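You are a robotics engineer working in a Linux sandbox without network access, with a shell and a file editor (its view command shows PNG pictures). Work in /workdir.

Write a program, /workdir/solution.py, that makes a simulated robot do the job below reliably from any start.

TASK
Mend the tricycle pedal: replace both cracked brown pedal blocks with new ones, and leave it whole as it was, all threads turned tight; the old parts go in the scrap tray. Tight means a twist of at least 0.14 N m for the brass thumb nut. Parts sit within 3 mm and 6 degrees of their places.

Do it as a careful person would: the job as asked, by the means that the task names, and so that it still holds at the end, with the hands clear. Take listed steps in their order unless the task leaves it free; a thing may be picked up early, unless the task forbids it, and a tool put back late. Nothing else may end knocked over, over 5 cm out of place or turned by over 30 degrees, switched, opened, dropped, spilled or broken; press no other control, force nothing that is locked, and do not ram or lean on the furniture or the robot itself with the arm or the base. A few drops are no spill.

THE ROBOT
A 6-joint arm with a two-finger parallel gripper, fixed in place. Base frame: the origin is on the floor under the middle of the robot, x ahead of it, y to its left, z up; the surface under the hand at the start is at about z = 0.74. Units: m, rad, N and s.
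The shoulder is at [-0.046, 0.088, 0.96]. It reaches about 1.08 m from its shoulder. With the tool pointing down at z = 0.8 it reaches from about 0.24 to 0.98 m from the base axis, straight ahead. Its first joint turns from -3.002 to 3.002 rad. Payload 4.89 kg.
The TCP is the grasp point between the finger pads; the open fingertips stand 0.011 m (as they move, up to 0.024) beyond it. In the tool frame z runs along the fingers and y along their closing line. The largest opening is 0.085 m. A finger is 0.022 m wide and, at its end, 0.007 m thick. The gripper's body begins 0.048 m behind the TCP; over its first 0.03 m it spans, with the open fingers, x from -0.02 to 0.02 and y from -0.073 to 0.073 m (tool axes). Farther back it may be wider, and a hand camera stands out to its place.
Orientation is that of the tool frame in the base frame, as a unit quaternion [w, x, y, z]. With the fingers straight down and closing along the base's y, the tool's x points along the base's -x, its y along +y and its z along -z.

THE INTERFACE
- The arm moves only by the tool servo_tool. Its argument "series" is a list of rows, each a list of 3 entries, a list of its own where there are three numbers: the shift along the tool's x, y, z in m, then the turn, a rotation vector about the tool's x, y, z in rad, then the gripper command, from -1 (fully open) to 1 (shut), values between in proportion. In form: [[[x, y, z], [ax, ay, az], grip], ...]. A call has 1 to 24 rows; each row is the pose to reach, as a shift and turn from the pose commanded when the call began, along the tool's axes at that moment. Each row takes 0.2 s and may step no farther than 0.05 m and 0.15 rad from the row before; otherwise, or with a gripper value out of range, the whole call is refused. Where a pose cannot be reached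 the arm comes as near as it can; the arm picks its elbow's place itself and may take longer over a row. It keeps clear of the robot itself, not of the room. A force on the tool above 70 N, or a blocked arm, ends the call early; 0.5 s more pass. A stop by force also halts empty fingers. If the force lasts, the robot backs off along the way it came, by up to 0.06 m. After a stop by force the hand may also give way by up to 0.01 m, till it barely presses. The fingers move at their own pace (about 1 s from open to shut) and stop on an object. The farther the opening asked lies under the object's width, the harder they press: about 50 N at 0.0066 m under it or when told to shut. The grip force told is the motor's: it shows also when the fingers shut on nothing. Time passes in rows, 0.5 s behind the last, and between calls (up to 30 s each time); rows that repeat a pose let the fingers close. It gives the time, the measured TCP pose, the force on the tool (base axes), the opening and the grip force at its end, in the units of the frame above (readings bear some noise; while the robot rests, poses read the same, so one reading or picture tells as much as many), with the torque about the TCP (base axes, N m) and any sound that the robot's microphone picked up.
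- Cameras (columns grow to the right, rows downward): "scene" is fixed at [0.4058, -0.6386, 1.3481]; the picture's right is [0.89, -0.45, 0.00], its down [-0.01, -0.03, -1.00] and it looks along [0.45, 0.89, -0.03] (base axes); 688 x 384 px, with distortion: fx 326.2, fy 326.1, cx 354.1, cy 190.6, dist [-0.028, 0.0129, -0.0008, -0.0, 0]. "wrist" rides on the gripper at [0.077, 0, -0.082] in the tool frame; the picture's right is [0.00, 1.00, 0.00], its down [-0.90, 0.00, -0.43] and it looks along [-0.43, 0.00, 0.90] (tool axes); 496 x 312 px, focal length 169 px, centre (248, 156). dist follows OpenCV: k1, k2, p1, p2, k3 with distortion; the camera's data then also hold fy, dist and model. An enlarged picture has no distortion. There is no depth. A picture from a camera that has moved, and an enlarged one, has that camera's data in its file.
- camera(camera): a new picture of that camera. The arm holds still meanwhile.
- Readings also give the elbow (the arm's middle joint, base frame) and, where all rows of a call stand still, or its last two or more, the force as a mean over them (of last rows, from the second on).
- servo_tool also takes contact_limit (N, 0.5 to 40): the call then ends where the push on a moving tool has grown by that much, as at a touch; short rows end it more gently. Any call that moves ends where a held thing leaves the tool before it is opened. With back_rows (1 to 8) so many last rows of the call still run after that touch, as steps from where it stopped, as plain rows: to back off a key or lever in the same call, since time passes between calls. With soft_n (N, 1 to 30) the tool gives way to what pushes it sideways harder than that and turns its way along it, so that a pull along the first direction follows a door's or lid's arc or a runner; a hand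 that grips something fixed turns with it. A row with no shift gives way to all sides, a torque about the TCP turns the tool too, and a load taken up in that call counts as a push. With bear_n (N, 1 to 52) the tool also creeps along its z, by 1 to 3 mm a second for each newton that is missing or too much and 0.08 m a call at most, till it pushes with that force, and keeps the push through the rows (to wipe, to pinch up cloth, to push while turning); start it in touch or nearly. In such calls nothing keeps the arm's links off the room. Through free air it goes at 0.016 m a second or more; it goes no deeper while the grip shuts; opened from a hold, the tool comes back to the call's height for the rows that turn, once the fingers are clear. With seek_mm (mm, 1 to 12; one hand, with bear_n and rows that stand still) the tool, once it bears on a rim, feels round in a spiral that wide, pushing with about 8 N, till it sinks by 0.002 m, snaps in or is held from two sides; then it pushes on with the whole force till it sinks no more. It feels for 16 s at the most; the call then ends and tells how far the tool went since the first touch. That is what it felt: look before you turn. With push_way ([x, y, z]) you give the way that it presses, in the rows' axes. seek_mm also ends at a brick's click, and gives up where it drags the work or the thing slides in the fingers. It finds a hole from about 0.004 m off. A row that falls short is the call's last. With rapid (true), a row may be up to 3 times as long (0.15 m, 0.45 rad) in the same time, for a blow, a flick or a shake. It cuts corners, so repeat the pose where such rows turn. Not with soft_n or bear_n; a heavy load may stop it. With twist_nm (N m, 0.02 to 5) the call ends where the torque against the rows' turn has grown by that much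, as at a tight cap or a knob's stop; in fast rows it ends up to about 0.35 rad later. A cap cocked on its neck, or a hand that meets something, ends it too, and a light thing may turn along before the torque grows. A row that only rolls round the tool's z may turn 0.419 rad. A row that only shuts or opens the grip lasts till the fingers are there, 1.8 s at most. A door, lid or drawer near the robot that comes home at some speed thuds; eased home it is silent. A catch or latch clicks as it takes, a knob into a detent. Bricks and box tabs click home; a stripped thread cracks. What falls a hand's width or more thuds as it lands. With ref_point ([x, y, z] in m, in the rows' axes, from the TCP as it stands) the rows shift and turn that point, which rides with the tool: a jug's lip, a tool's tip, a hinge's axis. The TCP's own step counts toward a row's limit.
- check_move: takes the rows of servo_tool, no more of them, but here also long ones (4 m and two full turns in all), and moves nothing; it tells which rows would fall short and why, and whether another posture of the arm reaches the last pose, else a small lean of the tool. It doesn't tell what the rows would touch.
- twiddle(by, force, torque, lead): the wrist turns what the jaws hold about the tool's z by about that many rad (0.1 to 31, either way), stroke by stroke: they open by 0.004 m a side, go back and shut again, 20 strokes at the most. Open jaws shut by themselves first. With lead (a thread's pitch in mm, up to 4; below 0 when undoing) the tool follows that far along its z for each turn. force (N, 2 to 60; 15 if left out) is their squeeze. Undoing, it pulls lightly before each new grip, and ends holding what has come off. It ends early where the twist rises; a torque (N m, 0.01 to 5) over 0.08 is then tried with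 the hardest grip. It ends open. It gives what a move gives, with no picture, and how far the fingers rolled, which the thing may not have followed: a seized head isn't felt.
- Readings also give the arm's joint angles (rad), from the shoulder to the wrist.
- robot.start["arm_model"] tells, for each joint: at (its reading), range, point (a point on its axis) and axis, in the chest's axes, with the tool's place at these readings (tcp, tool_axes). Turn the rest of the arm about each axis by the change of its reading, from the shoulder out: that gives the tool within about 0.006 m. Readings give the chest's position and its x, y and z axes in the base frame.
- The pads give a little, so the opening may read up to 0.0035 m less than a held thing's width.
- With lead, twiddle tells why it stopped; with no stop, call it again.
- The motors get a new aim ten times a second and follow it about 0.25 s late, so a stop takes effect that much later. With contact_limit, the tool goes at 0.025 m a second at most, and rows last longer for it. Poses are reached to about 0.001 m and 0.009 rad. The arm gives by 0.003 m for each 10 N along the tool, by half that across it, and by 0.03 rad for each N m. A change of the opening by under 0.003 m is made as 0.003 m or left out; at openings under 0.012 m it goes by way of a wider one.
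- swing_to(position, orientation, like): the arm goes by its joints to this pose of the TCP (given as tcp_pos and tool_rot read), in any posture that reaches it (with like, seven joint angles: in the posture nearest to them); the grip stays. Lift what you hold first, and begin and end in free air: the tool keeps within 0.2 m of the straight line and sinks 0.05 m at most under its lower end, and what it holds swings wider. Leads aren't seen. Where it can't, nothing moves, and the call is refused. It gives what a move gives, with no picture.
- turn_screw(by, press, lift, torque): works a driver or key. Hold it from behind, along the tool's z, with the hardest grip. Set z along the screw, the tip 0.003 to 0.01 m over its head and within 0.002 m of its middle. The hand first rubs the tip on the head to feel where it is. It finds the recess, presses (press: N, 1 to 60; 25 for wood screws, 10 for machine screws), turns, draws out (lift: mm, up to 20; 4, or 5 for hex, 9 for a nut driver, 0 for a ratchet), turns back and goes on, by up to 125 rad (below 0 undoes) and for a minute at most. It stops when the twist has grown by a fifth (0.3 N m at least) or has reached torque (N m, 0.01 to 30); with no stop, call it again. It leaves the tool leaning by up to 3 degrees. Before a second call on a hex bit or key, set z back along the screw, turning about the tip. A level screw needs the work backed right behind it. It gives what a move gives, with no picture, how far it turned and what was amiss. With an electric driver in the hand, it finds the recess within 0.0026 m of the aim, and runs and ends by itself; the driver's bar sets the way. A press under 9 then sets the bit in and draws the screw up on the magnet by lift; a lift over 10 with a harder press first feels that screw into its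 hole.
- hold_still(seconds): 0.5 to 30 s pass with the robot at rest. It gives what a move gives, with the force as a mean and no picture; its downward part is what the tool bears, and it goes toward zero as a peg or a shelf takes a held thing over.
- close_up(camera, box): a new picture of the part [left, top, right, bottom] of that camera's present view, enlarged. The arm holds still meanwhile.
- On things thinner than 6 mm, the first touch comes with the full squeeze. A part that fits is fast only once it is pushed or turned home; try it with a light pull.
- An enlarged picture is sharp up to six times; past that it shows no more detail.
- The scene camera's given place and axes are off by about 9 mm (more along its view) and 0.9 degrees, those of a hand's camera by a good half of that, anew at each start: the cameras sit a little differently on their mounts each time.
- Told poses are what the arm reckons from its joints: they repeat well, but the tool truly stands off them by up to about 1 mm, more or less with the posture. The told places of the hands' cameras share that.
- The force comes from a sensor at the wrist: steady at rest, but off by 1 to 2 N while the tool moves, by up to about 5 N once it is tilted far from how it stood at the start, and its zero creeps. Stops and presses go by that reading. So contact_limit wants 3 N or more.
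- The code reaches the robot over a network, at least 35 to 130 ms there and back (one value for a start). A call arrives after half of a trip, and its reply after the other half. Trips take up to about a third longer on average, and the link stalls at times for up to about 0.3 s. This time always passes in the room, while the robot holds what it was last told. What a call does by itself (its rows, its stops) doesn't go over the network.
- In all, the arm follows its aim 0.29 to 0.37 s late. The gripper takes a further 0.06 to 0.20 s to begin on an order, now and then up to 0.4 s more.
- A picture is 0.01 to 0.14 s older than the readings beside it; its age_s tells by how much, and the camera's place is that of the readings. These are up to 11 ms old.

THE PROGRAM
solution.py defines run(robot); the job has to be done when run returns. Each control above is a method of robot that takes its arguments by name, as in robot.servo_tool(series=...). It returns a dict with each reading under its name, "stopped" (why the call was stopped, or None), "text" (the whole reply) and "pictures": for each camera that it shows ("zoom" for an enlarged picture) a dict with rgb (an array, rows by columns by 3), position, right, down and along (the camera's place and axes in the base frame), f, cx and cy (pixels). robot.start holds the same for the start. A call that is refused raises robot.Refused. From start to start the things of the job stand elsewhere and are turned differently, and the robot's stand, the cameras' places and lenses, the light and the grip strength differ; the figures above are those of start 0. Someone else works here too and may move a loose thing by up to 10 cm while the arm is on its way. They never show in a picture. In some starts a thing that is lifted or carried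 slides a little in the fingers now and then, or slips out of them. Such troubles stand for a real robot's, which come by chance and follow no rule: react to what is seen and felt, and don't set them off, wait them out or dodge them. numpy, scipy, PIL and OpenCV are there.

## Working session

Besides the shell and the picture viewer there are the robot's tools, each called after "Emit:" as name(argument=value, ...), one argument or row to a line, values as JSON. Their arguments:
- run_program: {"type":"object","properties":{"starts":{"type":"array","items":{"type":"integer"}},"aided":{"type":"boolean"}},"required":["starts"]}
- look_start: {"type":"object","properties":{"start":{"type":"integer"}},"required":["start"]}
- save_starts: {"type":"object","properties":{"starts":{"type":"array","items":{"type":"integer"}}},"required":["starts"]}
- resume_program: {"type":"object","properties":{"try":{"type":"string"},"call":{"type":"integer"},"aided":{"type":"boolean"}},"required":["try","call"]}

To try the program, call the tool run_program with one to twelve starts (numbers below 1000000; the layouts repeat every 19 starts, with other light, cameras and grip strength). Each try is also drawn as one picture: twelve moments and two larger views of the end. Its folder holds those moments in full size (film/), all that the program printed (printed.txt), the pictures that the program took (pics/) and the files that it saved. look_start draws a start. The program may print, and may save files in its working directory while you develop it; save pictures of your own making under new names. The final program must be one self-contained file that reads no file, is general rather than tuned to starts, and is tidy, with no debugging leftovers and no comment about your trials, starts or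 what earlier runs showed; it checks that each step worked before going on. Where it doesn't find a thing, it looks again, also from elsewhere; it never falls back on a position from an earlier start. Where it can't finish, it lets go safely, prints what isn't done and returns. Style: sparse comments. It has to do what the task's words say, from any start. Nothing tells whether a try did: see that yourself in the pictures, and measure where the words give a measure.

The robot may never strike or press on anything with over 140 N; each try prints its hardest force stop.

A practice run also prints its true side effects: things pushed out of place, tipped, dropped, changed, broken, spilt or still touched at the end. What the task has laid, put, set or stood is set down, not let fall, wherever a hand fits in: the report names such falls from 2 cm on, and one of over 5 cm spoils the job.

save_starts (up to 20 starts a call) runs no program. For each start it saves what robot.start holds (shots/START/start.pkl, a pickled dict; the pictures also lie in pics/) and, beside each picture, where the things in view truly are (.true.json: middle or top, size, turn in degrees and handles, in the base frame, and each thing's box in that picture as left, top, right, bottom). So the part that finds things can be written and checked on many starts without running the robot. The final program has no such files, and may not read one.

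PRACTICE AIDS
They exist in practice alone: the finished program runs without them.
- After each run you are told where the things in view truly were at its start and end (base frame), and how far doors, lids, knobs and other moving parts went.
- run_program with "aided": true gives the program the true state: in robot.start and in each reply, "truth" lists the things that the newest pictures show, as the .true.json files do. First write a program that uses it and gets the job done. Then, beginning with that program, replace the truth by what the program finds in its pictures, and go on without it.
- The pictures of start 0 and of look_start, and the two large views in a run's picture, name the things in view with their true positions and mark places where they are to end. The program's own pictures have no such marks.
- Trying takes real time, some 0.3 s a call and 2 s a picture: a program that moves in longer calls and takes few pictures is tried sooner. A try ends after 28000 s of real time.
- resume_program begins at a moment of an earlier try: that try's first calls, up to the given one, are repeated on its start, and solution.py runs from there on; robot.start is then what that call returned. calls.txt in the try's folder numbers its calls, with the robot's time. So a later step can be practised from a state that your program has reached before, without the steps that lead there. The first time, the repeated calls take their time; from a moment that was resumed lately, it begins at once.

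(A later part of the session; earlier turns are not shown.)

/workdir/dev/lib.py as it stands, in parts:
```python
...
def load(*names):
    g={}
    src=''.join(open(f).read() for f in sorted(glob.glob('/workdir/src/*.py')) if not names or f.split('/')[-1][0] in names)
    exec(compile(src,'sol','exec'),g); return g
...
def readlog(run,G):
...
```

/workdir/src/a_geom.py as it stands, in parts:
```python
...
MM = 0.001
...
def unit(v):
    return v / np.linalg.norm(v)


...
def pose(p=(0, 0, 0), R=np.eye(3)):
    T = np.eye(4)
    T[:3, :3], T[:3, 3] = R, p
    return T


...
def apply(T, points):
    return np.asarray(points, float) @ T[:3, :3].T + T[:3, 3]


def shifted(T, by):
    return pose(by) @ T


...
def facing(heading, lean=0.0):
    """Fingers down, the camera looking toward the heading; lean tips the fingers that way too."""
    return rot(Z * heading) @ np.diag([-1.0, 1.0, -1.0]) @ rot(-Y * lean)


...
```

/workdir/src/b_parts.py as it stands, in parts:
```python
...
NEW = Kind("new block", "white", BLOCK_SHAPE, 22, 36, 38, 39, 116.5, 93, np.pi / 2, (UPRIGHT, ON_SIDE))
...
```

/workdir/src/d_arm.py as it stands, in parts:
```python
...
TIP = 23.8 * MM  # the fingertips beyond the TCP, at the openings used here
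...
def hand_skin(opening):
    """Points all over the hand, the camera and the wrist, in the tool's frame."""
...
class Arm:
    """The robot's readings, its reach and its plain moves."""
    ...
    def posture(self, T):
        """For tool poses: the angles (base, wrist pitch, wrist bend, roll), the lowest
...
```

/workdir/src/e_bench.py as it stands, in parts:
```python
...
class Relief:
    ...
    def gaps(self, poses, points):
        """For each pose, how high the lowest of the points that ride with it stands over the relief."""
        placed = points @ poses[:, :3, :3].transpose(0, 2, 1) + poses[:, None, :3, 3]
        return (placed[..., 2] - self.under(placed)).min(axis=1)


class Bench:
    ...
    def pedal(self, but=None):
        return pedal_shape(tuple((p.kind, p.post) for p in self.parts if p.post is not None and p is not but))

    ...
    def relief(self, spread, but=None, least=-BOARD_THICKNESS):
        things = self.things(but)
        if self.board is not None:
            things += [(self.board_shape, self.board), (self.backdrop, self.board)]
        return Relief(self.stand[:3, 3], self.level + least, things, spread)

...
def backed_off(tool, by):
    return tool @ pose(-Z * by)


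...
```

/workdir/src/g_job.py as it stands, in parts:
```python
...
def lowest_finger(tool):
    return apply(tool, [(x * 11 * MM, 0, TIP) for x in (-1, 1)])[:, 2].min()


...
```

```bash
cd /workdir && cat src/g_job.py
```

```text
# ---------------------------------------------------------------- the job

PLAY = 14 * MM  # how much wider than a part the fingers open to take it
LEANS = (0, 0.3, -0.3, 0.5, -0.5, 0.65, -0.65, 0.79, -0.79, 0.92, -0.92, 1.07, -1.07)
STROKE = 2.78  # the last joint rolls between this and its negative
TIGHT = 0.22  # N m


def upright(T):
    return T[2, 2] > 0.97


def from_above(kind, T, heading):
    return pose(apply(T, Z * kind.hold) + Z * TIP, facing(heading))


def lowest_finger(tool):
    return apply(tool, [(x * 11 * MM, 0, TIP) for x in (-1, 1)])[:, 2].min()


class Fitter:
    """The handling of single parts."""

    def __init__(self, robot):
        self.arm, self.bench = Arm(robot), Bench()
        self.pilot = Pilot(self.arm, self.bench)
        self.scout = Scout(self.pilot)

    # taking hold

    def grips(self, part):
        """Yields each free way to grip a loose part: the tool pose, its hover and the width across."""
        kind, T = part.kind, part.T
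        relief = self.bench.relief(2 * MM, part)
        if abs(T[2, 2]) > 0.97:
            sides = [(bearing(T[:3, 0]) + turn, kind.width, kind.waist)
                     for turn in np.arange(0, 6.2, kind.period or np.pi / 8)]
        else:
            sides = [(bearing(T[:3, 2]) + turn, kind.width, kind.waist) for turn in (0, np.pi)]
            if kind.shape is BLOCK_SHAPE:
                sides += [(bearing(T[:3, 2]) + turn, kind.height, kind.height / 2) for turn in (np.pi / 2, -np.pi / 2)]
        floor = apply(T, kind.shape.corners)[:, 2].min()
        now = bearing(-self.arm.T[:3, 0])
        for lean in LEANS:
            for heading, width, waist in sorted(sides, key=lambda side: abs(wrap(side[0] - now))):
                if upright(T) and lean == 0:
                    tool = from_above(kind, T, heading)
                else:
                    tool = backed_off(pose(apply(T, Z * waist), facing(heading, lean)), TIP - 8 * MM)
                    tool = shifted(tool, Z * max(floor + 1.5 * MM - lowest_finger(tool), 0))
                hover = self.pilot.hover(tool, relief, width + PLAY)
                if hover is not None:
                    yield tool, hover, width

    def close_on(self, part, T, tool, width):
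        """Goes in from the hover and grips the part, which is at T."""
        arm = self.arm
        if not arm.feel(tool, 4 * MM, 5):
            arm.settle(tool)
        part.T, part.last_seen = None, apply(T, part.kind.shape.middle)
        if arm.T[2, 3] > tool[2, 3] + 2.5 * MM:
            raise Setback("the fingers met something on the way in")
        grip = inv(arm.T) @ T
        grip[1, 3] = (inv(tool) @ T)[1, 3]
        arm.squeeze(width)
        self.pilot.held, self.pilot.grip = part, grip

    def pick(self, part, tool, hover, width):
        """Takes a loose part up; False if a last look shows that it has moved."""
        self.arm.spread(width + PLAY)
        self.pilot.travel(hover)
        before = part.T
        if not self.scout.refine(part):
            return False
        change = part.T @ inv(before)
        if apart(apply(change, tool[:3, 3]), tool[:3, 3]) > 5 * MM:
            return False
        self.arm.slide(change @ hover)
        self.close_on(part, part.T, change @ tool, width)
        self.arm.slide(shifted(self.arm.T, Z * 0.012))
        return True

    def fetch(self, part):
        """Ends with a loose part held upright from above, after setting it up and nearer where need be."""
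        for _ in range(8):
            if part.T is None:
                self.scout.search(part)
            grip = next(self.grips(part), None)
            if grip and upright(part.T) and grip[0][2, 2] < -0.999:
                if self.pick(part, *grip):
                    return
            else:
                self.restage(part)
        raise Setback(f"no good hold on the {part.kind.name}")

    def turnings(self, part):
        """Yields grips, each with an attitude nearer to upright that the part can then be given."""
        tilt = angle_between(part.T[:3, 2], Z)
        wanted = tilt if tilt < 2.2 else tilt - np.pi / 2
        options = []
        for grip in self.grips(part):
            tool = grip[0]
            for R in (rot(sign * wanted * tool[:3, 1]) for sign in (1, -1)):
                steepness = min(-tool[2, 2], -(R @ tool[:3, 2])[2])
                if abs(angle_between(R @ part.T[:3, 2], Z) - (tilt - wanted)) < 0.05 and steepness > 0.45:
                    options.append((steepness, grip, R @ part.T[:3, :3]))
        return [option[1:] for option in sorted(options, key=lambda option: -option[0])]

    def restage(self, part):
        """Moves a part to a free spot, turning it toward upright, or else so that it can be turned next."""
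        for grip, R in self.turnings(part):
            if next(self.board_berths(part, inv(grip[0]) @ part.T, grip[2], R), None):
                if self.pick(part, *grip):
                    self.park(part, R)
                return

        def can_go_on(T):
            trial = Part(part.kind)
            trial.T = T
            return upright(T) or len(self.turnings(trial)) > 0

        R = part.T[:3, :3]
        for grip in self.grips(part):
            berths = self.board_berths(part, inv(grip[0]) @ part.T, grip[2], R)
            if any(can_go_on(berth[0]) for berth in itertools.islice(berths, 30)):
                if self.pick(part, *grip):
                    self.park(part, R, can_go_on)
                return
        raise Stuck(f"the {part.kind.name} lies where the hand can't get at it")

    # setting down

    def parking(self, part):
        spots = self.bench.free_spots(0.04, self.bench.stand[:3, 3], part)
        return [spot for spot in spots if self.arm.reaches(pose(spot + Z * 0.19, facing(self.pilot.outward(spot))))]

    def berths(self, part, hold, width, R, spots, gap=24 * MM):
        """Yields ways to set a part down in attitude R, turned about the vertical: its pose, the tool's and the hover."""
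        shape = part.kind.shape
        relief, roomy = self.bench.relief(4 * MM, part), self.bench.relief(gap, part)
        offset = bearing(self.arm.T[:3, 1]) - bearing(R @ hold[1, :3])
        for spot, turn in itertools.product(spots, sorted(np.arange(-7, 9) * np.pi / 8, key=abs)):
            T = shape.resting(rot(Z * (offset + turn)) @ R, spot)
            tool = T @ inv(hold)
            short = spot[2] + MM - lowest_finger(tool)
            if short < 7 * MM and roomy.gaps(T[None], shape.points)[0] > -MM:
                tool = shifted(tool, Z * max(short, 0))
                hover = self.pilot.hover(tool, relief, width + PLAY)
                if hover is not None:
                    yield T, tool, hover

    def board_berths(self, part, hold, width, R):
        berths = self.berths(part, hold, width, R, self.parking(part)[:60])
        return (berth for berth in berths if self.bench.is_clear(part.kind.shape, berth[0]))

    def set_down(self, part, T, tool, hover):
        """Lowers the held part from over its place till it bears, and lets go."""
        arm = self.arm
        arm.follow(line(arm.T, shifted(tool, Z * (arm.T[2, 3] - tool[2, 3]))))
        if not arm.feel(shifted(tool, Z * 5 * MM), 4 * MM):
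            arm.feel(shifted(tool, -Z * 7 * MM), 1 * MM)
        if arm.T[2, 3] > tool[2, 3] + 12 * MM:
            arm.slide(shifted(arm.T, Z * 0.02))
            return False
        self.let_go(arm.width + PLAY - 2 * MM)
        part.T = T
        arm.slide(hover)
        return True

    def let_go(self, opening):
        self.arm.spread(opening)
        self.arm.rest()
        self.pilot.held = None

    def over(self, tool):
        return shifted(tool, Z * (self.pilot.CRUISE + self.pilot.CLEARANCE))

    def surroundings(self):
        """Spots on the board round the pedal."""
        bench = self.bench
        x, y, _ = apply(inv(bench.board), bench.stand[:3, 3])
        return apply(bench.board, [(x - 0.13, y + 0.03, 0), (x, y + 0.12, 0), (x + 0.13, y + 0.03, 0)])

    def park(self, part, R=None, suits=lambda T: True):
        bench = self.bench
        if R is None:
            R = rot(Z * bearing((self.arm.T @ self.pilot.grip)[:3, 0]))
        for _ in range(10):
            berths = self.board_berths(part, self.pilot.grip, self.arm.width, R)
            berth = next((b for b in berths if suits(b[0]) and self.pilot.plan(self.over(b[1]))), None)
            if berth is None:
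                bench.cluttered[:] = bench.seen[:] = False
                self.scout.look_over(self.surroundings())
                continue
            spot = np.r_[apply(berth[0], part.kind.shape.middle)[:2], bench.level]
            self.pilot.travel(self.over(berth[1]))
            self.watch_load()
            self.scout.note_clutter(spot, 0.12)
            if bench.is_clear(part.kind.shape, berth[0]):
                if self.set_down(part, *berth):
                    return
                bench.cluttered |= np.linalg.norm(bench.cells - spot, axis=1) < part.kind.size / 2
        raise Stuck(f"no room to set the {part.kind.name} down")

    def watch_load(self):
        self.scout.sight_load()

    def scrap(self, part):
        """Sets the held part down in the tray, in the attitude that it has."""
        bench, R = self.bench, (self.arm.T @ self.pilot.grip)[:3, :3]
        for _ in range(5):
            grid = [(x, y, TRAY_FLOOR) for x in np.linspace(-0.03, 0.03, 5) for y in np.linspace(-0.026, 0.026, 5)]
            others = [apply(T, shape.middle) for shape, T in bench.loose()]
            spots = sorted(apply(bench.tray, grid), key=lambda spot: 0.1 * apart(spot, bench.stand[:3, 3])
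                           + 2 * abs(apply(inv(bench.tray), spot)[1]) / 3 - min([0.06] + [apart(spot, o) for o in others]))
            berth = next(self.berths(part, self.pilot.grip, self.arm.width, R, spots, 6 * MM), None)
            if berth is None:
                break
            self.pilot.travel(self.over(berth[1]))
            self.watch_load()
            before = bench.tray
            if not self.scout.see_tray([before]):
                self.scout.find_tray()
            elif apart(before[:3, 3], bench.tray[:3, 3]) < 4 * MM and self.set_down(part, *berth):
                return
        raise Setback("no room in the scrap tray")

    # on the pedal

    def work_heading(self):
        """Along the pedal's length, so that the fingers close across it."""
        stand = self.bench.stand
        base = self.arm.posture(pose(stand[:3, 3] + Z * 0.15, facing(0)))[0][0]
        return base + wrap(bearing(stand[:3, 0]) - base, np.pi)

    def go_over_post(self, tool_at, height):
        """Hovers over a tool pose that depends on the pedal's, and makes sure that the pedal is still there."""
        for _ in range(3):
            tool = tool_at()
            self.pilot.travel(shifted(tool, Z * height))
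            if self.scout.pedal_in_place():
                return tool
        tool = tool_at()
        self.pilot.travel(shifted(tool, Z * height))
        return tool

    def take_off(self, part):
        arm, kind, post = self.arm, part.kind, part.post
        arm.spread(kind.width + PLAY - 2 * MM)

        def place():
            return shifted(self.bench.seat(kind, post), Z * part.proud)

        tool = self.go_over_post(lambda: from_above(kind, place(), self.work_heading()),
                                 PEDAL_TOP + 0.02 - kind.seat - kind.hold)
        self.close_on(part, place(), tool, kind.width)
        if kind is NUT:
            self.unscrew(tool)
        foot = (arm.T @ self.pilot.grip)[2, 3]
        clear = shifted(arm.T, Z * (self.bench.level + kind.post + 4 * MM - foot))
        if arm.feel(clear, (1 if kind is CAP else 4) * MM, 20 if kind is CAP else 7):
            raise Setback(f"the {kind.name} won't come off")
        part.post = None

    def regrip(self, tool, roll, squeeze=4 * MM):
        """Opens a little, rolls the wrist round and grips the nut again."""
        arm = self.arm
        arm.spread(NUT.width + 6 * MM)
        arm.twist(roll - arm.roll)
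        arm.settle(arm.rolled(tool, roll))
        arm.squeeze(NUT.width, squeeze)

    def unscrew(self, tool):
        arm, rise = self.arm, STROKE / np.pi * PITCH
        for stroke in range(14):
            self.regrip(shifted(tool, Z * min(stroke, 7) * rise), STROKE)
            arm.twist(-2 * STROKE, -1.2 * rise)
            start, pull = arm.T, arm.force[2]
            arm.servo([np.r_[-Z * 2 * MM, 0, 0, 0]])
            if arm.force[2] > pull - 2.5 and arm.T[2, 3] > start[2, 3] + MM:
                return
            arm.servo([np.r_[Z * 2 * MM, 0, 0, 0]])
        raise Setback("the thumb nut won't come off")

    def lower_onto(self, kind, aim):
        """Lowers the held part over its post, feeling round for the hole; gives the aim that found it."""
        arm = self.arm
        arm.feel(shifted(aim, Z * (kind.post - kind.seat + 3 * MM)), 4 * MM)
        for offset in np.vstack([np.zeros((1, 2)), circle(0.8, 6), circle(1.5, 10), circle(2.2, 14)]) * MM:
            goal = shifted(aim, (*offset, 0))
            caught = shifted(goal, Z * (kind.caught - kind.seat))
            arm.settle(shifted(goal, Z * (arm.T[2, 3] - goal[2, 3])))
            arm.feel(shifted(caught, -Z * 2 * MM), (2 if kind.height > 0.03 else 1.5) * MM)
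            if arm.T[2, 3] < caught[2, 3]:
                return goal
            arm.slide(shifted(arm.T, Z * 2.5 * MM))
        raise Setback(f"the {kind.name} won't go on")

    def slide_home(self, kind, goal):
        """Takes the part on down its post, giving way sideways, till it bears on its seat."""
        arm = self.arm
        for limit, stride in ((8, 4 * MM), (8, MM), (12, MM), (16, MM)):
            left = arm.T[2, 3] - goal[2, 3] + (3 * MM if stride < 2 * MM else -4 * MM)
            if left > stride:
                rows = line(arm.T, shifted(arm.T, -Z * left), stride)[1:]
                arm.run_through(rows, contact_limit=limit, soft_n=2)
            if stride < 2 * MM and arm.T[2, 3] < goal[2, 3] + 2.5 * MM:
                return
        raise Setback(f"the {kind.name} won't go home")

    def press_home(self, goal):
        """Pushes the cap on till it snaps, or else with well over the force that this takes."""
        arm = self.arm
        for force in (14, 22):
            arm.sounds = ""
            arm.feel(shifted(goal, -Z * 12 * MM), 0.7 * MM, force)
            home = arm.T[2, 3] < goal[2, 3] + 2.5 * MM
            arm.slide(shifted(arm.T, Z * 2 * MM))
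            if "snap" in arm.sounds:
                return
        if not home:
            raise Setback("the dust cap won't go home")

    def put_on(self, part, post):
        arm, kind = self.arm, part.kind

        def aim():
            seat, heading = self.bench.seat(kind, post), self.work_heading()
            tools = [T @ inv(self.pilot.grip) for T in turned(seat, np.arange(0, 6.28, kind.period or np.pi / 36))]
            return min(tools, key=lambda tool: abs(wrap(bearing(-tool[:3, 0]) - heading)))

        tool = self.go_over_post(aim, PEDAL_TOP + 0.018 - kind.seat)
        self.watch_load()
        tool = self.lower_onto(kind, tool)
        if kind is CAP:
            self.press_home(tool)
        elif kind is not NUT:
            self.slide_home(kind, tool)
        part.post, part.proud = post, 0.0
        if kind is NUT:
            self.screw_on()
        self.let_go(kind.width + (6 * MM if kind is NUT else PLAY - 4 * MM))
        self.rise()

    def rise(self):
        height = self.bench.level + PEDAL_TOP + 0.018 + TIP
        self.arm.slide(shifted(self.arm.T, Z * max(height - self.arm.T[2, 3], 0)))

    def screw_on(self):
        arm, sink = self.arm, STROKE / np.pi * PITCH
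        tool = arm.T
        for stroke in range(10):
            if stroke:
                self.regrip(shifted(tool, -Z * min(stroke * sink, 5 * MM)), -STROKE)
            start = arm.roll
            arm.twist(STROKE - start, sink * (STROKE - start) / (2 * STROKE), twist_nm=0.08)
            if arm.stopped and self.tighten():
                return
        raise Setback("the thumb nut won't go tight")

    def tighten(self):
        """Turns on slowly with the hardest grip; True once two fresh grips have both met the full twist."""
        tool = self.arm.T
        for twists in ((TIGHT - 0.03, TIGHT - 0.03, TIGHT - 0.05), (TIGHT, TIGHT - 0.02, TIGHT - 0.04)):
            self.regrip(tool, -1.0, NUT.width)
            if not any(self.wrench(twist) for twist in twists):
                return False
        return True

    def wrench(self, twist):
        self.arm.rest(2.0)
        self.arm.servo([np.r_[0, 0, 0, Z * 0.03 * k] for k in range(1, 25)], twist_nm=twist)
        return bool(self.arm.stopped)

    # whole steps

    def recover(self, setback):
        """Frees the hand after a setback, and finds out whether that has left the part on a post."""
        arm, bench, part = self.arm, self.bench, self.pilot.held
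        if part is not None and part.post is None and not isinstance(setback, Slipped):
            return self.park(part)
        spot = arm.T[:3, 3]
        if part is not None and part.post is None:
            part.lose(spot)
        self.let_go(max(arm.width, 0.024) + 6 * MM)
        arm.slide(backed_off(arm.T, 0.04))
        if part is not None:
            taken = [other.post for other in bench.parts if other is not part and other.kind.shape is part.kind.shape]
            for post in (0.0,) if part.kind in (PLATE, BUSH, CAP) else POSTS:
                if post not in taken and apart(bench.seat(part.kind, post)[:3, 3], spot) < 0.02:
                    self.scout.sits_on(part, post)

    def persist(self, step, *arguments):
        setback = None
        for _ in range(10):
            try:
                if setback is not None:
                    self.recover(setback)
                return step(*arguments)
            except (Setback, self.arm.robot.Refused) as trouble:
                print(f"Trying again: {trouble}")
                setback = trouble
        raise Stuck("too many setbacks")

    def retire(self):
        """Sets down what the hand still holds and takes the hand clear."""
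        part = self.pilot.held
        with contextlib.suppress(Setback, Stuck, self.arm.robot.Refused):
            if part is not None and part.post is None:
                self.park(part)
        with contextlib.suppress(Setback, self.arm.robot.Refused):
            if self.pilot.held is not None and self.pilot.held.post is not None:
                self.let_go(self.arm.width + 6 * MM)
            self.arm.slide(backed_off(self.arm.T, 0.06))

    def get_bearings(self):
        self.scout.find_pedal()
        self.scout.calibrate()
        views = self.scout.survey()
        for part in self.bench.parts:
            if part.kind is NEW and part.T is None:
                self.scout.search(part, views)
        self.scout.look_over(self.surroundings())

    def lay_aside(self, part):
        if part.post is not None:
            self.take_off(part)
            self.park(part)
        elif part.T is None:
            self.scout.search(part)

    def discard(self, part):
        if part.post is not None:
            self.take_off(part)
            return self.scrap(part)
        for _ in range(4):
            if part.T is None:
                self.scout.search(part)
            if self.bench.in_tray(apply(part.T, part.kind.shape.middle), 8 * MM):
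                return
            grip = next(self.grips(part), None)
            if grip and self.pick(part, *grip):
                return self.scrap(part)
        raise Setback("no good hold on the old block")

    def refit(self, part, post):
        if part.post is None:
            self.fetch(part)
        else:
            self.take_off(part)
        self.put_on(part, post)


def run(robot):
    fitter = Fitter(robot)
    cap, bush, plate = Part(CAP, 0.0), Part(BUSH, 0.0), Part(PLATE, 0.0)
    nuts, old = [Part(NUT, post) for post in POSTS], [Part(OLD, post) for post in POSTS]
    new = [Part(NEW) for _ in POSTS]
    fitter.bench.parts = [*old, *new, plate, *nuts, bush, cap]
    steps = [("find the pedal, the tray and the new blocks", fitter.get_bearings)]
    steps += [(f"take the {part.kind.name} off", fitter.lay_aside, part) for part in (cap, bush, *nuts, plate)]
    steps += [("put an old block in the scrap tray", fitter.discard, part) for part in old]
    steps += [(f"fit the {part.kind.name}", fitter.refit, part, post)
              for part, post in [*zip(new, POSTS), (plate, 0.0), *zip(nuts, POSTS), (bush, 0.0), (cap, 0.0)]]
    try:
        while steps:
            fitter.persist(*steps[0][1:])
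            steps.pop(0)
        print("The pedal is mended.")
    except Stuck as trouble:
        print(f"Stopped: {trouble}. Not done: {'; '.join(step[0] for step in steps)}.")
    fitter.retire()
```

```bash
cd /workdir && cat dev/wrap.py dev/build.sh dev/ed.py dev/lib.py dev/show.py; cat dev/t15.py; ls dev runs | head -150
```

```text
# ======== DEV WRAPPER ========
import io, sys, pickle, time, traceback
np.set_printoptions(precision=4, suppress=True, linewidth=170)
LOG = []; STATE = dict(truth={}, t=0.0, n=0, call=0)
class Proxy:
    def __init__(s, robot):
        s._r = robot; s.start = robot.start; s.Refused = robot.Refused
    def __getattr__(s, name):
        def call(**kw):
            r = getattr(s._r, name)(**kw)
            STATE['call'] += 1
            if STATE['call'] > 1700: raise KeyError('dev limit')
            STATE['t'] = r.get('time_s', STATE['t'])
            if 'pictures' in r and r['pictures']: STATE['things'] = r.get('truth'); STATE['pic'] = list(r['pictures'].values())[0]
            if (r.get('stopped') and 'as was asked' not in r['stopped'] and 'amount asked' not in r['stopped']) or r.get('heard'):
                say('  .', name, 'stopped:', str(r.get('stopped'))[:60], 'heard:', r.get('heard'), np.array(r['tcp_pos']), np.array(r['wrist_force']), r['grip_width'])
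            return r
        return call
def say(*a): print(f"[{STATE['call']:4d} {STATE['t']:6.1f}]", *a)
NAMES = {'new block': 'new white', 'old block': 'cracked', 'end plate': 'red end', 'thumb nut': 'thumb nut', 'spindle bush': 'bush', 'dust cap': 'dust cap'}
def vs_truth(kind, T):
    if T is None: return None
    mid = apply(T, kind.shape.middle)
    L = [t for t in STATE.get('things') or [] if NAMES[kind.name] in t['name'] and 'centre' in t]
    txt = f"at {mid.round(4)} tilt {np.degrees(angle_between(T[:3,2],Z)):.1f}"
    if not L: return txt
    t = min(L, key=lambda t: np.linalg.norm(mid - t['centre']))
    return txt + f" err {((mid - t['centre']) / MM).round(1)} true tilt {t['tilt']}"
def trace(cls, name, after=None, before=None):
    f = getattr(cls, name)
    def g(self, *a, **k):
        if before: before(self, *a)
        r = f(self, *a, **k)
        if after: after(self, r, *a)
        return r
    setattr(cls, name, g)
def keep(self, view, *a):
    p = STATE['pic']
    ok, png = cv2.imencode('.png', np.asarray(p['rgb'])[:, :, ::-1])
    LOG.append(dict(call=STATE['call'], who=[f.name for f in traceback.extract_stack()[-7:-2] if f.name != 'g'], pic={k: v for k, v in p.items() if k != 'rgb'}, png=png, T=self.arm.T, width=self.arm.width, mount=self.mount, wood=self.wood,
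        truth=STATE.get('things'), stand=self.bench.stand, tray=self.bench.tray, board=(self.bench.board, self.bench.board_half),
        parts=[(q.kind.name, q.post, q.T) for q in self.bench.parts], cells=(self.bench.seen, self.bench.cluttered) if self.bench.seen is None else (self.bench.seen.copy(), self.bench.cluttered.copy()), held=None if self.pilot.held is None else self.bench.parts.index(self.pilot.held), grip=self.pilot.grip))
trace(Scout, 'snap', keep)
def stand_txt(b):
    L = [t for t in STATE.get('things') or [] if 'stand' in t['name']]
    return f"{b.stand[:3,3]} yaw {np.degrees(bearing(b.stand[:3,0])):.2f} " + (f"true {L[0]['centre']} {L[0]['yaw']}" if L else '')
trace(Scout, 'find_pedal', lambda s, r: say('pedal', stand_txt(s.bench), 'wood', s.wood))
trace(Scout, 'calibrate', lambda s, r: say('calib', stand_txt(s.bench), 'mount', (s.mount[:3, 3] / MM).round(1), np.degrees(rotvec(s.mount[:3, :3])).round(2)))
trace(Scout, 'remeasure_pedal', lambda s, r: say('REMEASURED', stand_txt(s.bench)))
trace(Scout, 'survey', lambda s, r: say('board', s.bench.board[:3, 3], s.bench.board_half, 'tray', s.bench.tray[:3, 3], np.degrees(bearing(s.bench.tray[:3, 0])).round(1)))
trace(Scout, 'identify', lambda s, r, part, point: say('identify', part.kind.name, point.round(3), r, vs_truth(part.kind, part.T), np.round(STATE.get('shows', 0), 2)))
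trace(Scout, 'shows', lambda s, r, *a: STATE.update(shows=r))
trace(Scout, 'refine', lambda s, r, part: say('refine', part.kind.name, r, vs_truth(part.kind, part.T), round(STATE['shows'], 2)))
trace(Scout, 'look_over', lambda s, r, *a: say('looked over', s.bench.seen.mean().round(2), s.bench.cluttered.mean().round(3)))
def load_txt(s, r):
    d = r[0] @ inv(s.pilot.grip); k = s.pilot.held.kind; m = apply(s.pilot.grip, k.shape.middle)
    say('load', k.name, 'shift', ((apply(d, m) - m) / MM).round(1), 'turn', np.degrees(rotvec(d[:3, :3])[1]).round(1), 'sup', round(r[1], 2), '| assumed', vs_truth(k, s.arm.T @ s.pilot.grip))
trace(Scout, 'sight_load', load_txt)
trace(Scout, 'sits_on', lambda s, r, part, post: say('sits_on', part.kind.name, post, r, part.proud, round(STATE['shows'], 2)))
trace(Scout, 'see_tray', lambda s, r, g: say('see_tray', r, s.bench.tray is not None and (s.bench.tray[:3, 3], round(np.degrees(bearing(s.bench.tray[:3, 0])), 1))))
for n in ('lay_aside', 'discard', 'refit', 'restage'):
    trace(Fitter, n, before=lambda s, part, *a, n=n: say('==', n, part.kind.name))
trace(Fitter, 'wrench', lambda s, r, t: STATE.setdefault('tw', []).append((round(t, 2), r, round(s.arm.roll, 2), round(float(s.arm.torque[2]), 2))))
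trace(Fitter, 'tighten', lambda s, r: say('tighten', r, STATE.pop('tw', None), s.arm.T[2, 3]))
trace(Arm, 'feel', lambda s, r, goal, *a: STATE.get('verbose') and say('   feel', r, ((s.T - goal)[:3, 3] / MM).round(1), goal[:3, 3], s.force, s.width))
trace(Fitter, 'lower_onto', before=lambda s, *a: STATE.update(verbose=True))
trace(Fitter, 'lower_onto', lambda s, *a: STATE.update(verbose=False))
trace(Fitter, 'recover', before=lambda s, *a: STATE.update(verbose=False))
trace(Fitter, 'lower_onto', lambda s, r, kind, aim: say('lowered', kind.name, ((r - aim)[:3, 3] / MM).round(1), ((s.arm.T - r)[:3, 3] / MM).round(1), s.arm.force))
trace(Fitter, 'slide_home', lambda s, r, kind, aim: say('home', kind.name, ((s.arm.T - aim)[:3, 3] / MM).round(1), np.degrees(rotvec(s.arm.T[:3, :3] @ aim[:3, :3].T)).round(1), s.arm.force))
trace(Fitter, 'press_home', lambda s, r, aim: say('pressed', ((s.arm.T - aim)[:3, 3] / MM).round(1), s.arm.force))
_run = run
def run(robot):
    t0 = time.process_time()
    OUT, BUF = sys.stdout, io.StringIO(); sys.stdout = BUF
    try:
        _run(Proxy(robot))
    except Exception:
        print(traceback.format_exc()[-900:])
    say('cpu', round(time.process_time() - t0), 'pictures', len(LOG))
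    sys.stdout = OUT; open('trace.txt', 'w').write(BUF.getvalue())
    print('\n'.join(l[:170] for l in BUF.getvalue().split('\n') if l and (l[0] != '[' or 'cpu' in l))[-700:])
    pickle.dump(LOG, open('log.pkl', 'wb'))
#!/bin/bash
cd /workdir; cat src/*.py > solution.py
[ "$1" = final ] || cat dev/wrap.py $1 >> solution.py
python -m pyflakes solution.py 2>/dev/null; python -c "import ast;ast.parse(open('solution.py').read())"; wc -l solution.py
B='/workdir/src/b_parts.py'; A='/workdir/src/a_geom.py'; C='/workdir/src/c_view.py'; D='/workdir/src/d_arm.py'; E_='/workdir/src/e_bench.py'; F='/workdir/src/f_scout.py'; J='/workdir/src/g_job.py'; W='/workdir/dev/wrap.py'
def sub(f,a,b,n=1):
    s=open(f).read(); assert a in s,(f,a); open(f,'w').write(s.replace(a,b) if n==0 else s.replace(a,b,n))
def between(f,a,b,new):
    s=open(f).read(); i=s.index(a); j=s.index(b,i+1) if b else len(s); open(f,'w').write(s[:i]+new+s[j:])
import glob, pickle, json, sys
import numpy as np
np.set_printoptions(precision=4,suppress=True,linewidth=170)
def load(*names):
    g={}
    src=''.join(open(f).read() for f in sorted(glob.glob('/workdir/src/*.py')) if not names or f.split('/')[-1][0] in names)
    exec(compile(src,'sol','exec'),g); return g
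def draw(view,items,scale=2,screens=()):
    import cv2
    im=cv2.resize(view.rgb[:,:,::-1].clip(0,255).astype(np.uint8),None,fx=scale,fy=scale,interpolation=cv2.INTER_CUBIC)
    for k,(sh,T) in enumerate(items):
        _,px,_,_=view.edges(sh,T,screens)
        for p in px: cv2.circle(im,tuple(((p+0.5)*scale*8-4).astype(int).tolist()),5,[(255,255,0),(255,0,255),(0,255,0)][k%3],-1,cv2.LINE_AA,3)
    return im
def grid(ims,w,out='/workdir/dev/m.png'):
    import cv2
    H=max(i.shape[0] for i in ims); W=max(i.shape[1] for i in ims); L=[]
    for i in ims:
        c=np.zeros((H,W,3),np.uint8); c[:i.shape[0],:i.shape[1]]=i; L.append(c)
    while len(L)%w: L.append(np.zeros_like(L[0]))
    cv2.imwrite(out,np.vstack([np.hstack(L[i:i+w]) for i in range(0,len(L),w)]))
def picfile(p):
    import cv2
    d=json.load(open(p[:-4]+'.json')); d['rgb']=cv2.imread(p)[:,:,::-1].copy(); return d
def readlog(run,G):
    import cv2
    f=glob.glob(f'/workdir/runs/{run}*/log.pkl')[0]
    L=pickle.load(open(f,'rb'))
    kinds={G[k].name:G[k] for k in ('NEW','OLD','PLATE','NUT','BUSH','CAP')}
    for l in L:
        l['pic']['rgb']=cv2.imdecode(l['png'],1)[:,:,::-1].copy()
        b=G['Bench'](); b.stand=l['stand']; b.tray=l['tray']
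        if l['board'][0] is not None: b.set_board(*l['board'])
        for n,post,T in l['parts']:
            p=G['Part'](kinds[n],post); p.T=T; b.parts.append(p)
        l['bench']=b
    return L
def view_of(l,G,mount=None):
    return G['View'](l['pic'],l['mount'] if mount is None else mount,[(G['hand_shape'](round(l['width'],3)),l['T'])])
def scout_of(l,G):
    class O: pass
    s=G['Scout'].__new__(G['Scout']); s.bench=l['bench']; s.wood=l['wood']; s.mount=l['mount']
    s.arm=O(); s.arm.T=l['T']; s.arm.width=l['width']; s.pilot=O(); s.pilot.grip=l['grip']; s.pilot.held=None if l['held'] is None else l['bench'].parts[l['held']]
    return s
def label(im,t):
    import cv2
    cv2.putText(im,t,(3,14),0,0.45,(0,255,255),1); return im
# show.py run cols scale sel...   (sel: index, a:b, or function name)
from lib import *
G=load(); globals().update(G)
L=readlog(sys.argv[1],G); idx=[]
for s in sys.argv[4:]:
    if s.lstrip('-').isdigit(): idx.append(int(s)%len(L))
    elif s[0]=='c' and s[1].isdigit():
        a,b=map(int,s[1:].split(':')); idx+=[i for i,l in enumerate(L) if a<=l['call']<=b]
    elif ':' in s: idx+=list(range(len(L)))[slice(*[int(x) if x else None for x in s.split(':')])]
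    else: idx+=[i for i,l in enumerate(L) if l['who'][-1]==s]
ims=[]
for i in idx:
    l=L[i]; v=view_of(l,G); b=l['bench']
    items=[] if b.stand is None else [(b.pedal(),b.stand)]+b.loose()+([(TRAY,b.tray)] if b.tray is not None else [])+scout_of(l,G).load()
    ims.append(label(draw(v,items,float(sys.argv[3])),f"{i} c{l['call']} {l['who'][-1]}"))
grid(ims,int(sys.argv[2]))
from lib import *
G=load(); globals().update(G)
class R: pass
r=R(); r.start=pickle.load(open('/workdir/shots/10/start.pkl','rb'))
a=Arm(r); print(a.hub,a.offset,a.upper,a.fore,a.link,a.hand); print(r.start['arm_model']['range'])
L=readlog('023_start10',G); b=L[-1]['bench']
for p in b.parts:
    if p.kind is NEW: print(apply(p.T,p.kind.shape.middle),p.T[:3,2],np.degrees(bearing(p.T[:3,2])),np.degrees(bearing(p.T[:3,0])))
dev:
all_scene_0.png
all_scene_12.png
all_scene_18.png
all_scene_6.png
all_wrist_0.png
all_wrist_12.png
base0.py
build.sh
e1.py
e10.py
e11.py
e12.py
e13.py
e2.py
e3.py
e4.py
e5.py
e6.py
e7.py
e8.py
e9.py
ed.py
hd.py
lib.py
m.png
m4.pkl
mont.py
p1.py
p2.py
p3.py
p4.py
sheet.py
show.py
t.py
t1.py
t10.py
t11.py
t12.py
t13.py
t14.py
t15.py
t2.py
t3.py
t4.py
t5.py
t6.py
t7.py
t8.py
t9.py
wrap.py

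runs:
002_start1
003_start4
004_start4
005_start4
006_start4
007_start4
008_start4
009_start4
010_start4
011_start4
012_start4
013_start4
014_start10
014_start14
014_start3
014_start7
015_start4
016_start1
017_start1
017_start6
018_start1
018_start4
019_start1
019_start4
019_start6
019_start7
020_start1
021_start1
022_start3
022_start4
022_start6
022_start7
023_start0
023_start10
023_start14
023_start16
023_start17
023_start18
023_start5
023_start9
```

```bash
cd /workdir/dev && python t15.py; grep -v "feel" ../runs/023_start10/trace.txt | cut -c1-190 | head -70; cat ../shots/10/pics/*wrist.true.json 2>/dev/null | head -c 2500; ls ../shots ../shots/10 ../shots/10/*
```

```text
[ 0.0601 -0.0001  0.9599] 0.13405252 0.42502995574755525 0.39205550903905434 0.10021871090097681 0.24197491602508395
[[-2.96706, 2.96706], [-1.65806, 1.95477], [0.0, 0.0], [0.03491, 2.86234], [-1.15192, 4.76475], [-2.96706, 2.96706], [-3.05433, 3.05433]]
[0.745  0.7932 0.7511] [-0.1087  0.9941  0.    ] 96.24298839314265 96.24298839314265
[0.785  0.7054 0.7813] [0. 0. 1.] 0.0 34.28989965406673
[   6    5.9] pedal [0.7101 0.4418 0.749 ] yaw 89.92 true [0.715, 0.45, 0.815] -90.0 wood [0.1566 0.3019]
[  29   51.0] calib [0.7152 0.4504 0.7493] yaw 89.95 true [0.715, 0.45, 0.815] -90.0 mount [ 4.4  4.7 10.2] [-0.12 -0.03 -0.1 ]
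[  36   65.9] see_tray True (array([0.7898, 0.2456, 0.7493]), np.float64(89.9))
[  36   65.9] board [0.7803 0.4514 0.7493] [0.3021 0.1525] tray [0.7898 0.2456 0.7493] 89.9
[  40   75.0] identify new block [0.744 0.795 0.76 ] True at [0.745  0.7932 0.7511] tilt 90.0 err [1.  0.2 0.1] true tilt 90 0.74
[  43   81.0] identify new block [0.796 0.741 0.76 ] False None 0.0
[  50   91.0] identify new block [0.811 0.72  0.76 ] True at [0.785  0.7054 0.7813] tilt 0.0 err [-0.   0.4  0.3] true tilt 0 0.79
[  56   98.7] looked over 0.54 0.015
[  56   98.7] == lay_aside dust cap
[  67  119.5]   . servo_tool stopped: None heard: pop [0.7154 0.45   0.9132] [ 0.9 -0.2 -1.2] 0.022
[  70  122.4] load dust cap shift [ 0.2 -0.  -2.4] turn -1.8 sup 0.89 | assumed at [0.8075 0.4532 0.8271] tilt 0.0 err [-0.5  0.2 -0.9] true tilt 0
[  78  135.2] == lay_aside spindle bush
[  91  152.3] load spindle bush shift [ 1.2 -0.  -2.7] turn -4.0 sup 0.69 | assumed at [0.7186 0.3489 0.8283] tilt 0.5 err [-0.4 -0.1  0.3] true tilt 1
[  99  164.4] == lay_aside thumb nut
[ 184  299.5] load thumb nut shift [ 1.3 -0.  -0.1] turn 0.6 sup 0.73 | assumed at [0.7181 0.5588 0.8291] tilt 0.5 err [-0.9 -0.2  1.1] true tilt 0
[ 192  311.6] == lay_aside thumb nut
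[ 275  441.6] load thumb nut shift [ 0.4  0.  -2.6] turn 0.6 sup 0.77 | assumed at [0.8088 0.394  0.8284] tilt 0.4 err [-0.2 -0.  -0.6] true tilt 0
[ 283  454.0] == lay_aside end plate
[ 296  474.9] load end plate shift [-0.8 -0.   0.9] turn -0.5 sup 0.62 | assumed at [0.6722 0.6197 0.8263] tilt 0.3 err [0.2 0.7 0.3] true tilt 0
[ 304  487.5] == discard old block
[ 319  510.7] load old block shift [-1.9  0.   2.2] turn 0.7 sup 0.6 | assumed at [0.7897 0.2755 0.8556] tilt 0.1 err [-0.3  0.5  0.6] true tilt 0
[ 320  510.7] see_tray True (array([0.7901, 0.2454, 0.7493]), np.float64(89.9))
[ 327  523.2] == discard old block
[ 342  547.3] load old block shift [-2.7 -0.   3. ] turn 1.3 sup 0.72 | assumed at [0.7887 0.2143 0.8568] tilt 0.3 err [-0.3  0.3  0.8] true tilt 0
[ 343  547.3] see_tray True (array([0.7896, 0.247 , 0.7493]), np.float64(90.3))
[ 350  559.8] == refit new block
[ 350  559.8] == restage new block
Stopped: the new block lies where the hand can't get at it. Not done: fit the new block; fit the new block; fit the end plate; fit the thumb nut; fit the thumb nut; fit the spindle bush; fit
[ 351  561.0] cpu 16 pictures 43
{"time_s": 0.0, "things": [{"name": "new white pedal block", "centre": [0.744, 0.793, 0.751], "size": [0.022, 0.022, 0.064], "yaw": -173.0, "tilt": 90, "foot_top_z": [0.74, 0.762], "box": [427, 208, 457, 218]}, {"name": "new white pedal block", "centre": [0.785, 0.705, 0.781], "size": [0.022, 0.022, 0.064], "yaw": 123.0, "tilt": 0, "foot_top_z": [0.749, 0.813], "box": [404, 219, 430, 242]}, {"name": "red end plate", "centre": [0.715, 0.45, 0.858], "size": [0.09, 0.026, 0.013], "yaw": -90.0, "tilt": 0, "foot_top_z": [0.852, 0.865]}, {"name": "brass thumb nut", "centre": [0.715, 0.418, 0.865], "size": [0.02, 0.02, 0.02], "yaw": -90.0, "tilt": 0, "foot_top_z":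 [0.855, 0.875]}, {"name": "black dust cap", "centre": [0.715, 0.45, 0.88], "size": [0.022, 0.022, 0.016], "yaw": -90.0, "tilt": 0, "foot_top_z": [0.872, 0.888]}, {"name": "cracked brown pedal block", "centre": [0.715, 0.482, 0.82], "size": [0.022, 0.022, 0.064], "yaw": -90.0, "tilt": 0, "foot_top_z": [0.788, 0.852], "box": [351, 212, 369, 230]}, {"name": "cracked brown pedal block", "centre": [0.715, 0.418, 0.82], "size": [0.022, 0.022, 0.064], "yaw": -90.0, "tilt": 0, "foot_top_z": [0.788, 0.852]}, {"name": "scrap tray", "top": [0.79, 0.245, 0.753], "size": [0.124, 0.104], "yaw": -90.0}]}../shots/10/start.pkl

../shots:
0
1
10
11
12
13
14
15
16
17
18
2
3
4
5
6
7
8
9

../shots/10:
pics
start.pkl

../shots/10/pics:
000_scene.json
000_scene.png
000_scene.true.json
000_wrist.json
000_wrist.png
000_wrist.true.json
```

```bash
cd /workdir/dev && cat > t16.py <<'E'
from lib import *
G=load(); globals().update(G)
class R: pass
r=R(); r.start=pickle.load(open('/workdir/shots/10/start.pkl','rb'))
a=Arm(r)
L=readlog('023_start10',G); b=L[-1]['bench']
new=[p for p in b.parts if p.kind is NEW]
part=new[0]; new[1].T=None
def elbow(T):
    z=T[:3,2]; wrist=T[:3,3]-a.hand*z-a.hub
    base=np.arctan2(wrist[1],wrist[0])-np.arcsin(a.offset/np.hypot(*wrist[:2])); ahead=np.array([np.cos(base),np.sin(base),0]); across=np.cross(Z,ahead)
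    back=unit(np.cross(across,z)); k=wrist+a.link*back
    return np.hypot(k@ahead,k[2]), k+a.hub, across
rel=b.relief(2*MM,part); T=part.T
print('ends',apply(T,Z*0),apply(T,Z*.064))
ped=apply(b.stand,b.pedal().points)
for along in (12,20,32):
  for hd in (0,6,20,30,55,65,75,85,96):
    out=[]
    for lean in (0.65,0.79,0.92,1.07):
        tool=backed_off(pose(apply(T,Z*along*MM),facing(np.radians(hd)+np.pi,-lean)),TIP-8*MM)
        tool=shifted(tool,Z*max(0.7415-lowest_finger(tool),0))
        re,k,ac=elbow(tool)
        d=min(np.linalg.norm(ped-(k+s*ac),axis=1).min() for s in (-0.02,0.03,0.08))
        out.append(f"{(0.817-re)*1000:5.0f} r{a.posture(tool)[0][3]:5.2f} g{rel.gaps(tool[None],hand_skin(0.05))[0]*1000:4.0f} d{d*1000:3.0f} z{k[2]:.2f}|")
    print(along,hd,*out)
E
python t16.py
```

```text
ends [0.7484 0.7614 0.7511] [0.7415 0.825  0.7511]
12 0   -24 r-2.43 g  -8 d267 z0.91|   -17 r-2.47 g  -8 d265 z0.88|   -16 r-2.52 g  -8 d266 z0.85|   -23 r-2.61 g  -8 d271 z0.80|
12 6   -13 r-2.54 g  -8 d254 z0.91|    -5 r-2.58 g  -8 d250 z0.88|    -3 r-2.63 g  -8 d250 z0.84|    -9 r-2.71 g  -8 d255 z0.80|
12 20     7 r-2.79 g  -8 d225 z0.90|    18 r-2.82 g  -8 d216 z0.87|    23 r-2.86 g  -8 d211 z0.83|    20 r-2.91 g  -8 d212 z0.79|
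12 30    18 r-2.96 g  -8 d204 z0.90|    31 r-2.98 g  -8 d191 z0.87|    37 r-3.00 g  -8 d182 z0.83|    36 r-3.02 g  -8 d179 z0.79|
12 55    26 r 2.91 g  -8 d148 z0.90|    41 r 2.93 g  -8 d134 z0.87|    49 r 2.95 g  -8 d111 z0.83|    49 r 2.99 g  -8 d 94 z0.79|
12 65    22 r 2.74 g  -8 d126 z0.90|    37 r 2.77 g  -3 d112 z0.87|    44 r 2.81 g  -4 d 89 z0.84|    43 r 2.87 g  -5 d 62 z0.79|
12 75    14 r 2.56 g  -3 d107 z0.91|    28 r 2.60 g   1 d 86 z0.88|    34 r 2.65 g  -0 d 75 z0.84|    32 r 2.72 g -18 d 37 z0.80|
12 85     2 r 2.37 g   1 d 94 z0.92|    15 r 2.40 g   1 d 64 z0.88|    20 r 2.46 g   1 d 47 z0.85|    18 r 2.55 g -18 d 30 z0.81|
12 96   -16 r 2.14 g   1 d 91 z0.93|    -5 r 2.17 g   1 d 54 z0.90|     0 r 2.21 g   1 d 26 z0.86|    -1 r 2.30 g   1 d  6 z0.82|
20 0   -30 r-2.42 g  -8 d272 z0.91|   -23 r-2.46 g  -8 d271 z0.88|   -22 r-2.52 g  -8 d272 z0.85|   -29 r-2.61 g  -8 d277 z0.80|
20 6   -19 r-2.54 g  -8 d260 z0.91|   -11 r-2.58 g  -8 d256 z0.88|    -9 r-2.63 g  -8 d256 z0.84|   -15 r-2.71 g  -8 d260 z0.80|
20 20     1 r-2.79 g  -8 d230 z0.90|    13 r-2.82 g  -8 d221 z0.87|    17 r-2.85 g  -8 d217 z0.83|    14 r-2.90 g  -8 d217 z0.79|
20 30    12 r-2.96 g  -8 d209 z0.90|    25 r-2.97 g  -8 d195 z0.87|    31 r-2.99 g  -8 d187 z0.83|    30 r-3.02 g  -8 d184 z0.79|
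20 55    21 r 2.92 g  -3 d153 z0.90|    36 r 2.93 g  -3 d137 z0.87|    43 r 2.96 g  -0 d115 z0.83|    44 r 2.99 g  -2 d 97 z0.79|
20 65    17 r 2.74 g   1 d131 z0.90|    32 r 2.78 g   1 d117 z0.87|    39 r 2.81 g   1 d 91 z0.84|    38 r 2.87 g  -1 d 64 z0.79|
20 75     9 r 2.57 g   1 d112 z0.91|    23 r 2.60 g   1 d 91 z0.88|    29 r 2.65 g   1 d 77 z0.84|    27 r 2.73 g -18 d 38 z0.80|
20 85    -3 r 2.37 g   1 d100 z0.92|    10 r 2.41 g   1 d 70 z0.88|    15 r 2.47 g   1 d 51 z0.85|    13 r 2.56 g  -1 d 32 z0.81|
20 96   -21 r 2.15 g   1 d 97 z0.93|   -10 r 2.18 g   1 d 60 z0.90|    -4 r 2.22 g   1 d 33 z0.86|    -6 r 2.31 g   1 d 14 z0.82|
32 0   -39 r-2.41 g   1 d281 z0.91|   -32 r-2.45 g   1 d279 z0.88|   -31 r-2.51 g   1 d281 z0.85|   -38 r-2.60 g  -1 d287 z0.80|
32 6   -28 r-2.53 g   1 d268 z0.91|   -20 r-2.57 g   1 d265 z0.88|   -18 r-2.62 g   1 d265 z0.84|   -24 r-2.70 g  -1 d270 z0.80|
32 20    -7 r-2.78 g   1 d238 z0.90|     4 r-2.81 g   1 d229 z0.87|     8 r-2.84 g   1 d225 z0.84|     5 r-2.90 g  -1 d226 z0.79|
32 30     3 r-2.95 g   1 d216 z0.90|    16 r-2.96 g   1 d203 z0.87|    22 r-2.98 g   1 d195 z0.83|    21 r-3.01 g  -1 d192 z0.79|
32 55    13 r 2.92 g   1 d161 z0.90|    28 r 2.94 g   1 d143 z0.87|    35 r 2.97 g   1 d121 z0.83|    36 r 3.00 g   1 d103 z0.79|
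32 65     9 r 2.75 g   1 d139 z0.90|    24 r 2.78 g   1 d124 z0.87|    31 r 2.82 g   1 d 96 z0.84|    31 r 2.88 g   1 d 69 z0.79|
32 75     1 r 2.58 g   1 d121 z0.91|    15 r 2.61 g   1 d 99 z0.87|    21 r 2.66 g   1 d 80 z0.84|    20 r 2.74 g   1 d 41 z0.80|
32 85   -10 r 2.39 g   1 d108 z0.92|     2 r 2.42 g   1 d 78 z0.88|     8 r 2.48 g   1 d 59 z0.85|     5 r 2.57 g   1 d 33 z0.80|
32 96   -28 r 2.16 g   1 d105 z0.93|   -17 r 2.19 g   1 d 69 z0.89|   -12 r 2.24 g   1 d 44 z0.86|   -13 r 2.32 g   1 d 25 z0.82|
```

```bash
cd /workdir/dev && cat > t16.py <<'E'
from lib import *
G=load(); globals().update(G)
class R: pass
r=R(); r.start=pickle.load(open('/workdir/shots/10/start.pkl','rb'))
a=Arm(r)
print(np.array(r.start['arm_model']['point']).round(3), np.array(r.start['arm_model']['axis']).round(2), r.start['arm_model']['tcp'])
L=readlog('023_start10',G); b=L[-1]['bench']
new=[p for p in b.parts if p.kind is NEW]
part=new[0]; new[1].T=None
def elbow(T):
    z=T[:3,2]; wrist=T[:3,3]-a.hand*z-a.hub
    base=np.arctan2(wrist[1],wrist[0])-np.arcsin(a.offset/np.hypot(*wrist[:2])); ahead=np.array([np.cos(base),np.sin(base),0]); across=np.cross(Z,ahead)
    back=unit(np.cross(across,z)); k=wrist+a.link*back
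    return np.hypot(k@ahead,k[2]), k+a.hub, across, ahead
rel=b.relief(2*MM,part); T=part.T
ped=apply(b.stand,b.pedal().points)
for along in (20,32):
  for hd in (10,15,20,25,30,35,45,50,55,60,65,75):
    out=[]
    for lean in (0.55,0.65,0.79,0.92):
        tool=backed_off(pose(apply(T,Z*along*MM),facing(np.radians(hd)+np.pi,-lean)),TIP-8*MM)
        tool=shifted(tool,Z*max(0.7415-lowest_finger(tool),0))
        re,k,ac,ah=elbow(tool)
        pts=[k+s*ac for s in np.linspace(-0.147,0,8)]+[k-0.127*ac+t*(-ah+0.25*Z) for t in np.linspace(0,0.2,9)]
        d=min(np.linalg.norm(ped-p,axis=1).min() for p in pts)
        out.append(f"{(0.817-re)*1000:5.0f} r{a.posture(tool)[0][3]:5.2f} d{d*1000:3.0f}|")
    print(along,hd,*out)
E
python t16.py
```

```text
[[ 0.06   0.     0.   ]
 [ 0.042  0.137  0.   ]
 [ 0.042  0.137  0.   ]
 [-0.046 -0.006  0.412]
 [ 0.34   0.043  0.36 ]
 [ 0.324  0.169  0.36 ]
 [ 0.423  0.181  0.26 ]] [[ 0.    0.    1.  ]
 [-0.13  0.99  0.  ]
 [ 0.    0.    0.  ]
 [-0.13  0.99  0.  ]
 [ 0.13 -0.99  0.  ]
 [-0.99 -0.13 -0.  ]
 [ 0.   -0.   -1.  ]] [0.4232, 0.1811, 0.1181]
20 10   -23 r-2.59 d137|   -13 r-2.61 d136|    -4 r-2.65 d142|    -1 r-2.69 d129|
20 15   -16 r-2.68 d127|    -5 r-2.70 d124|     5 r-2.73 d130|     8 r-2.77 d115|
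20 20   -10 r-2.77 d117|     1 r-2.79 d113|    13 r-2.82 d116|    17 r-2.85 d102|
20 25    -5 r-2.86 d107|     7 r-2.87 d101|    19 r-2.89 d104|    24 r-2.92 d 90|
20 30    -1 r-2.95 d 97|    12 r-2.96 d 90|    25 r-2.97 d 91|    31 r-2.99 d 80|
20 35     2 r-3.03 d 88|    16 r-3.04 d 79|    30 r-3.05 d 79|    36 r-3.06 d 73|
20 45     6 r 3.08 d 73|    21 r 3.08 d 59|    35 r 3.09 d 56|    43 r 3.09 d 62|
20 50     7 r 2.99 d 67|    21 r 3.00 d 51|    36 r 3.01 d 46|    44 r 3.03 d 52|
20 55     6 r 2.91 d 63|    21 r 2.92 d 44|    36 r 2.93 d 39|    43 r 2.96 d 39|
20 60     5 r 2.82 d 60|    20 r 2.83 d 39|    34 r 2.86 d 28|    42 r 2.89 d 27|
20 65     3 r 2.73 d 57|    17 r 2.74 d 32|    32 r 2.78 d 16|    39 r 2.81 d 19|
20 75    -4 r 2.55 d 57|     9 r 2.57 d 29|    23 r 2.60 d  6|    29 r 2.65 d  3|
32 10   -32 r-2.58 d147|   -22 r-2.60 d146|   -13 r-2.64 d149|   -10 r-2.69 d137|
32 15   -25 r-2.67 d136|   -14 r-2.69 d134|    -4 r-2.72 d137|    -1 r-2.77 d123|
32 20   -19 r-2.76 d126|    -7 r-2.78 d122|     4 r-2.81 d125|     8 r-2.84 d109|
32 25   -14 r-2.85 d115|    -2 r-2.86 d110|    11 r-2.89 d111|    16 r-2.91 d 96|
32 30   -10 r-2.94 d105|     3 r-2.95 d 98|    16 r-2.96 d 98|    22 r-2.98 d 84|
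32 35    -6 r-3.02 d 96|     7 r-3.03 d 86|    21 r-3.04 d 84|    28 r-3.05 d 75|
32 45    -2 r 3.09 d 79|    12 r 3.09 d 64|    27 r 3.09 d 59|    34 r 3.10 d 62|
32 50    -2 r 3.00 d 72|    13 r 3.01 d 55|    28 r 3.02 d 47|    36 r 3.03 d 52|
32 55    -2 r 2.92 d 67|    13 r 2.92 d 47|    28 r 2.94 d 36|    35 r 2.97 d 42|
32 60    -3 r 2.83 d 64|    12 r 2.84 d 41|    26 r 2.87 d 28|    34 r 2.90 d 28|
32 65    -5 r 2.74 d 62|     9 r 2.75 d 39|    24 r 2.78 d 20|    31 r 2.82 d 15|
32 75   -12 r 2.56 d 63|     1 r 2.58 d 34|    15 r 2.61 d  1|    21 r 2.66 d  3|
```

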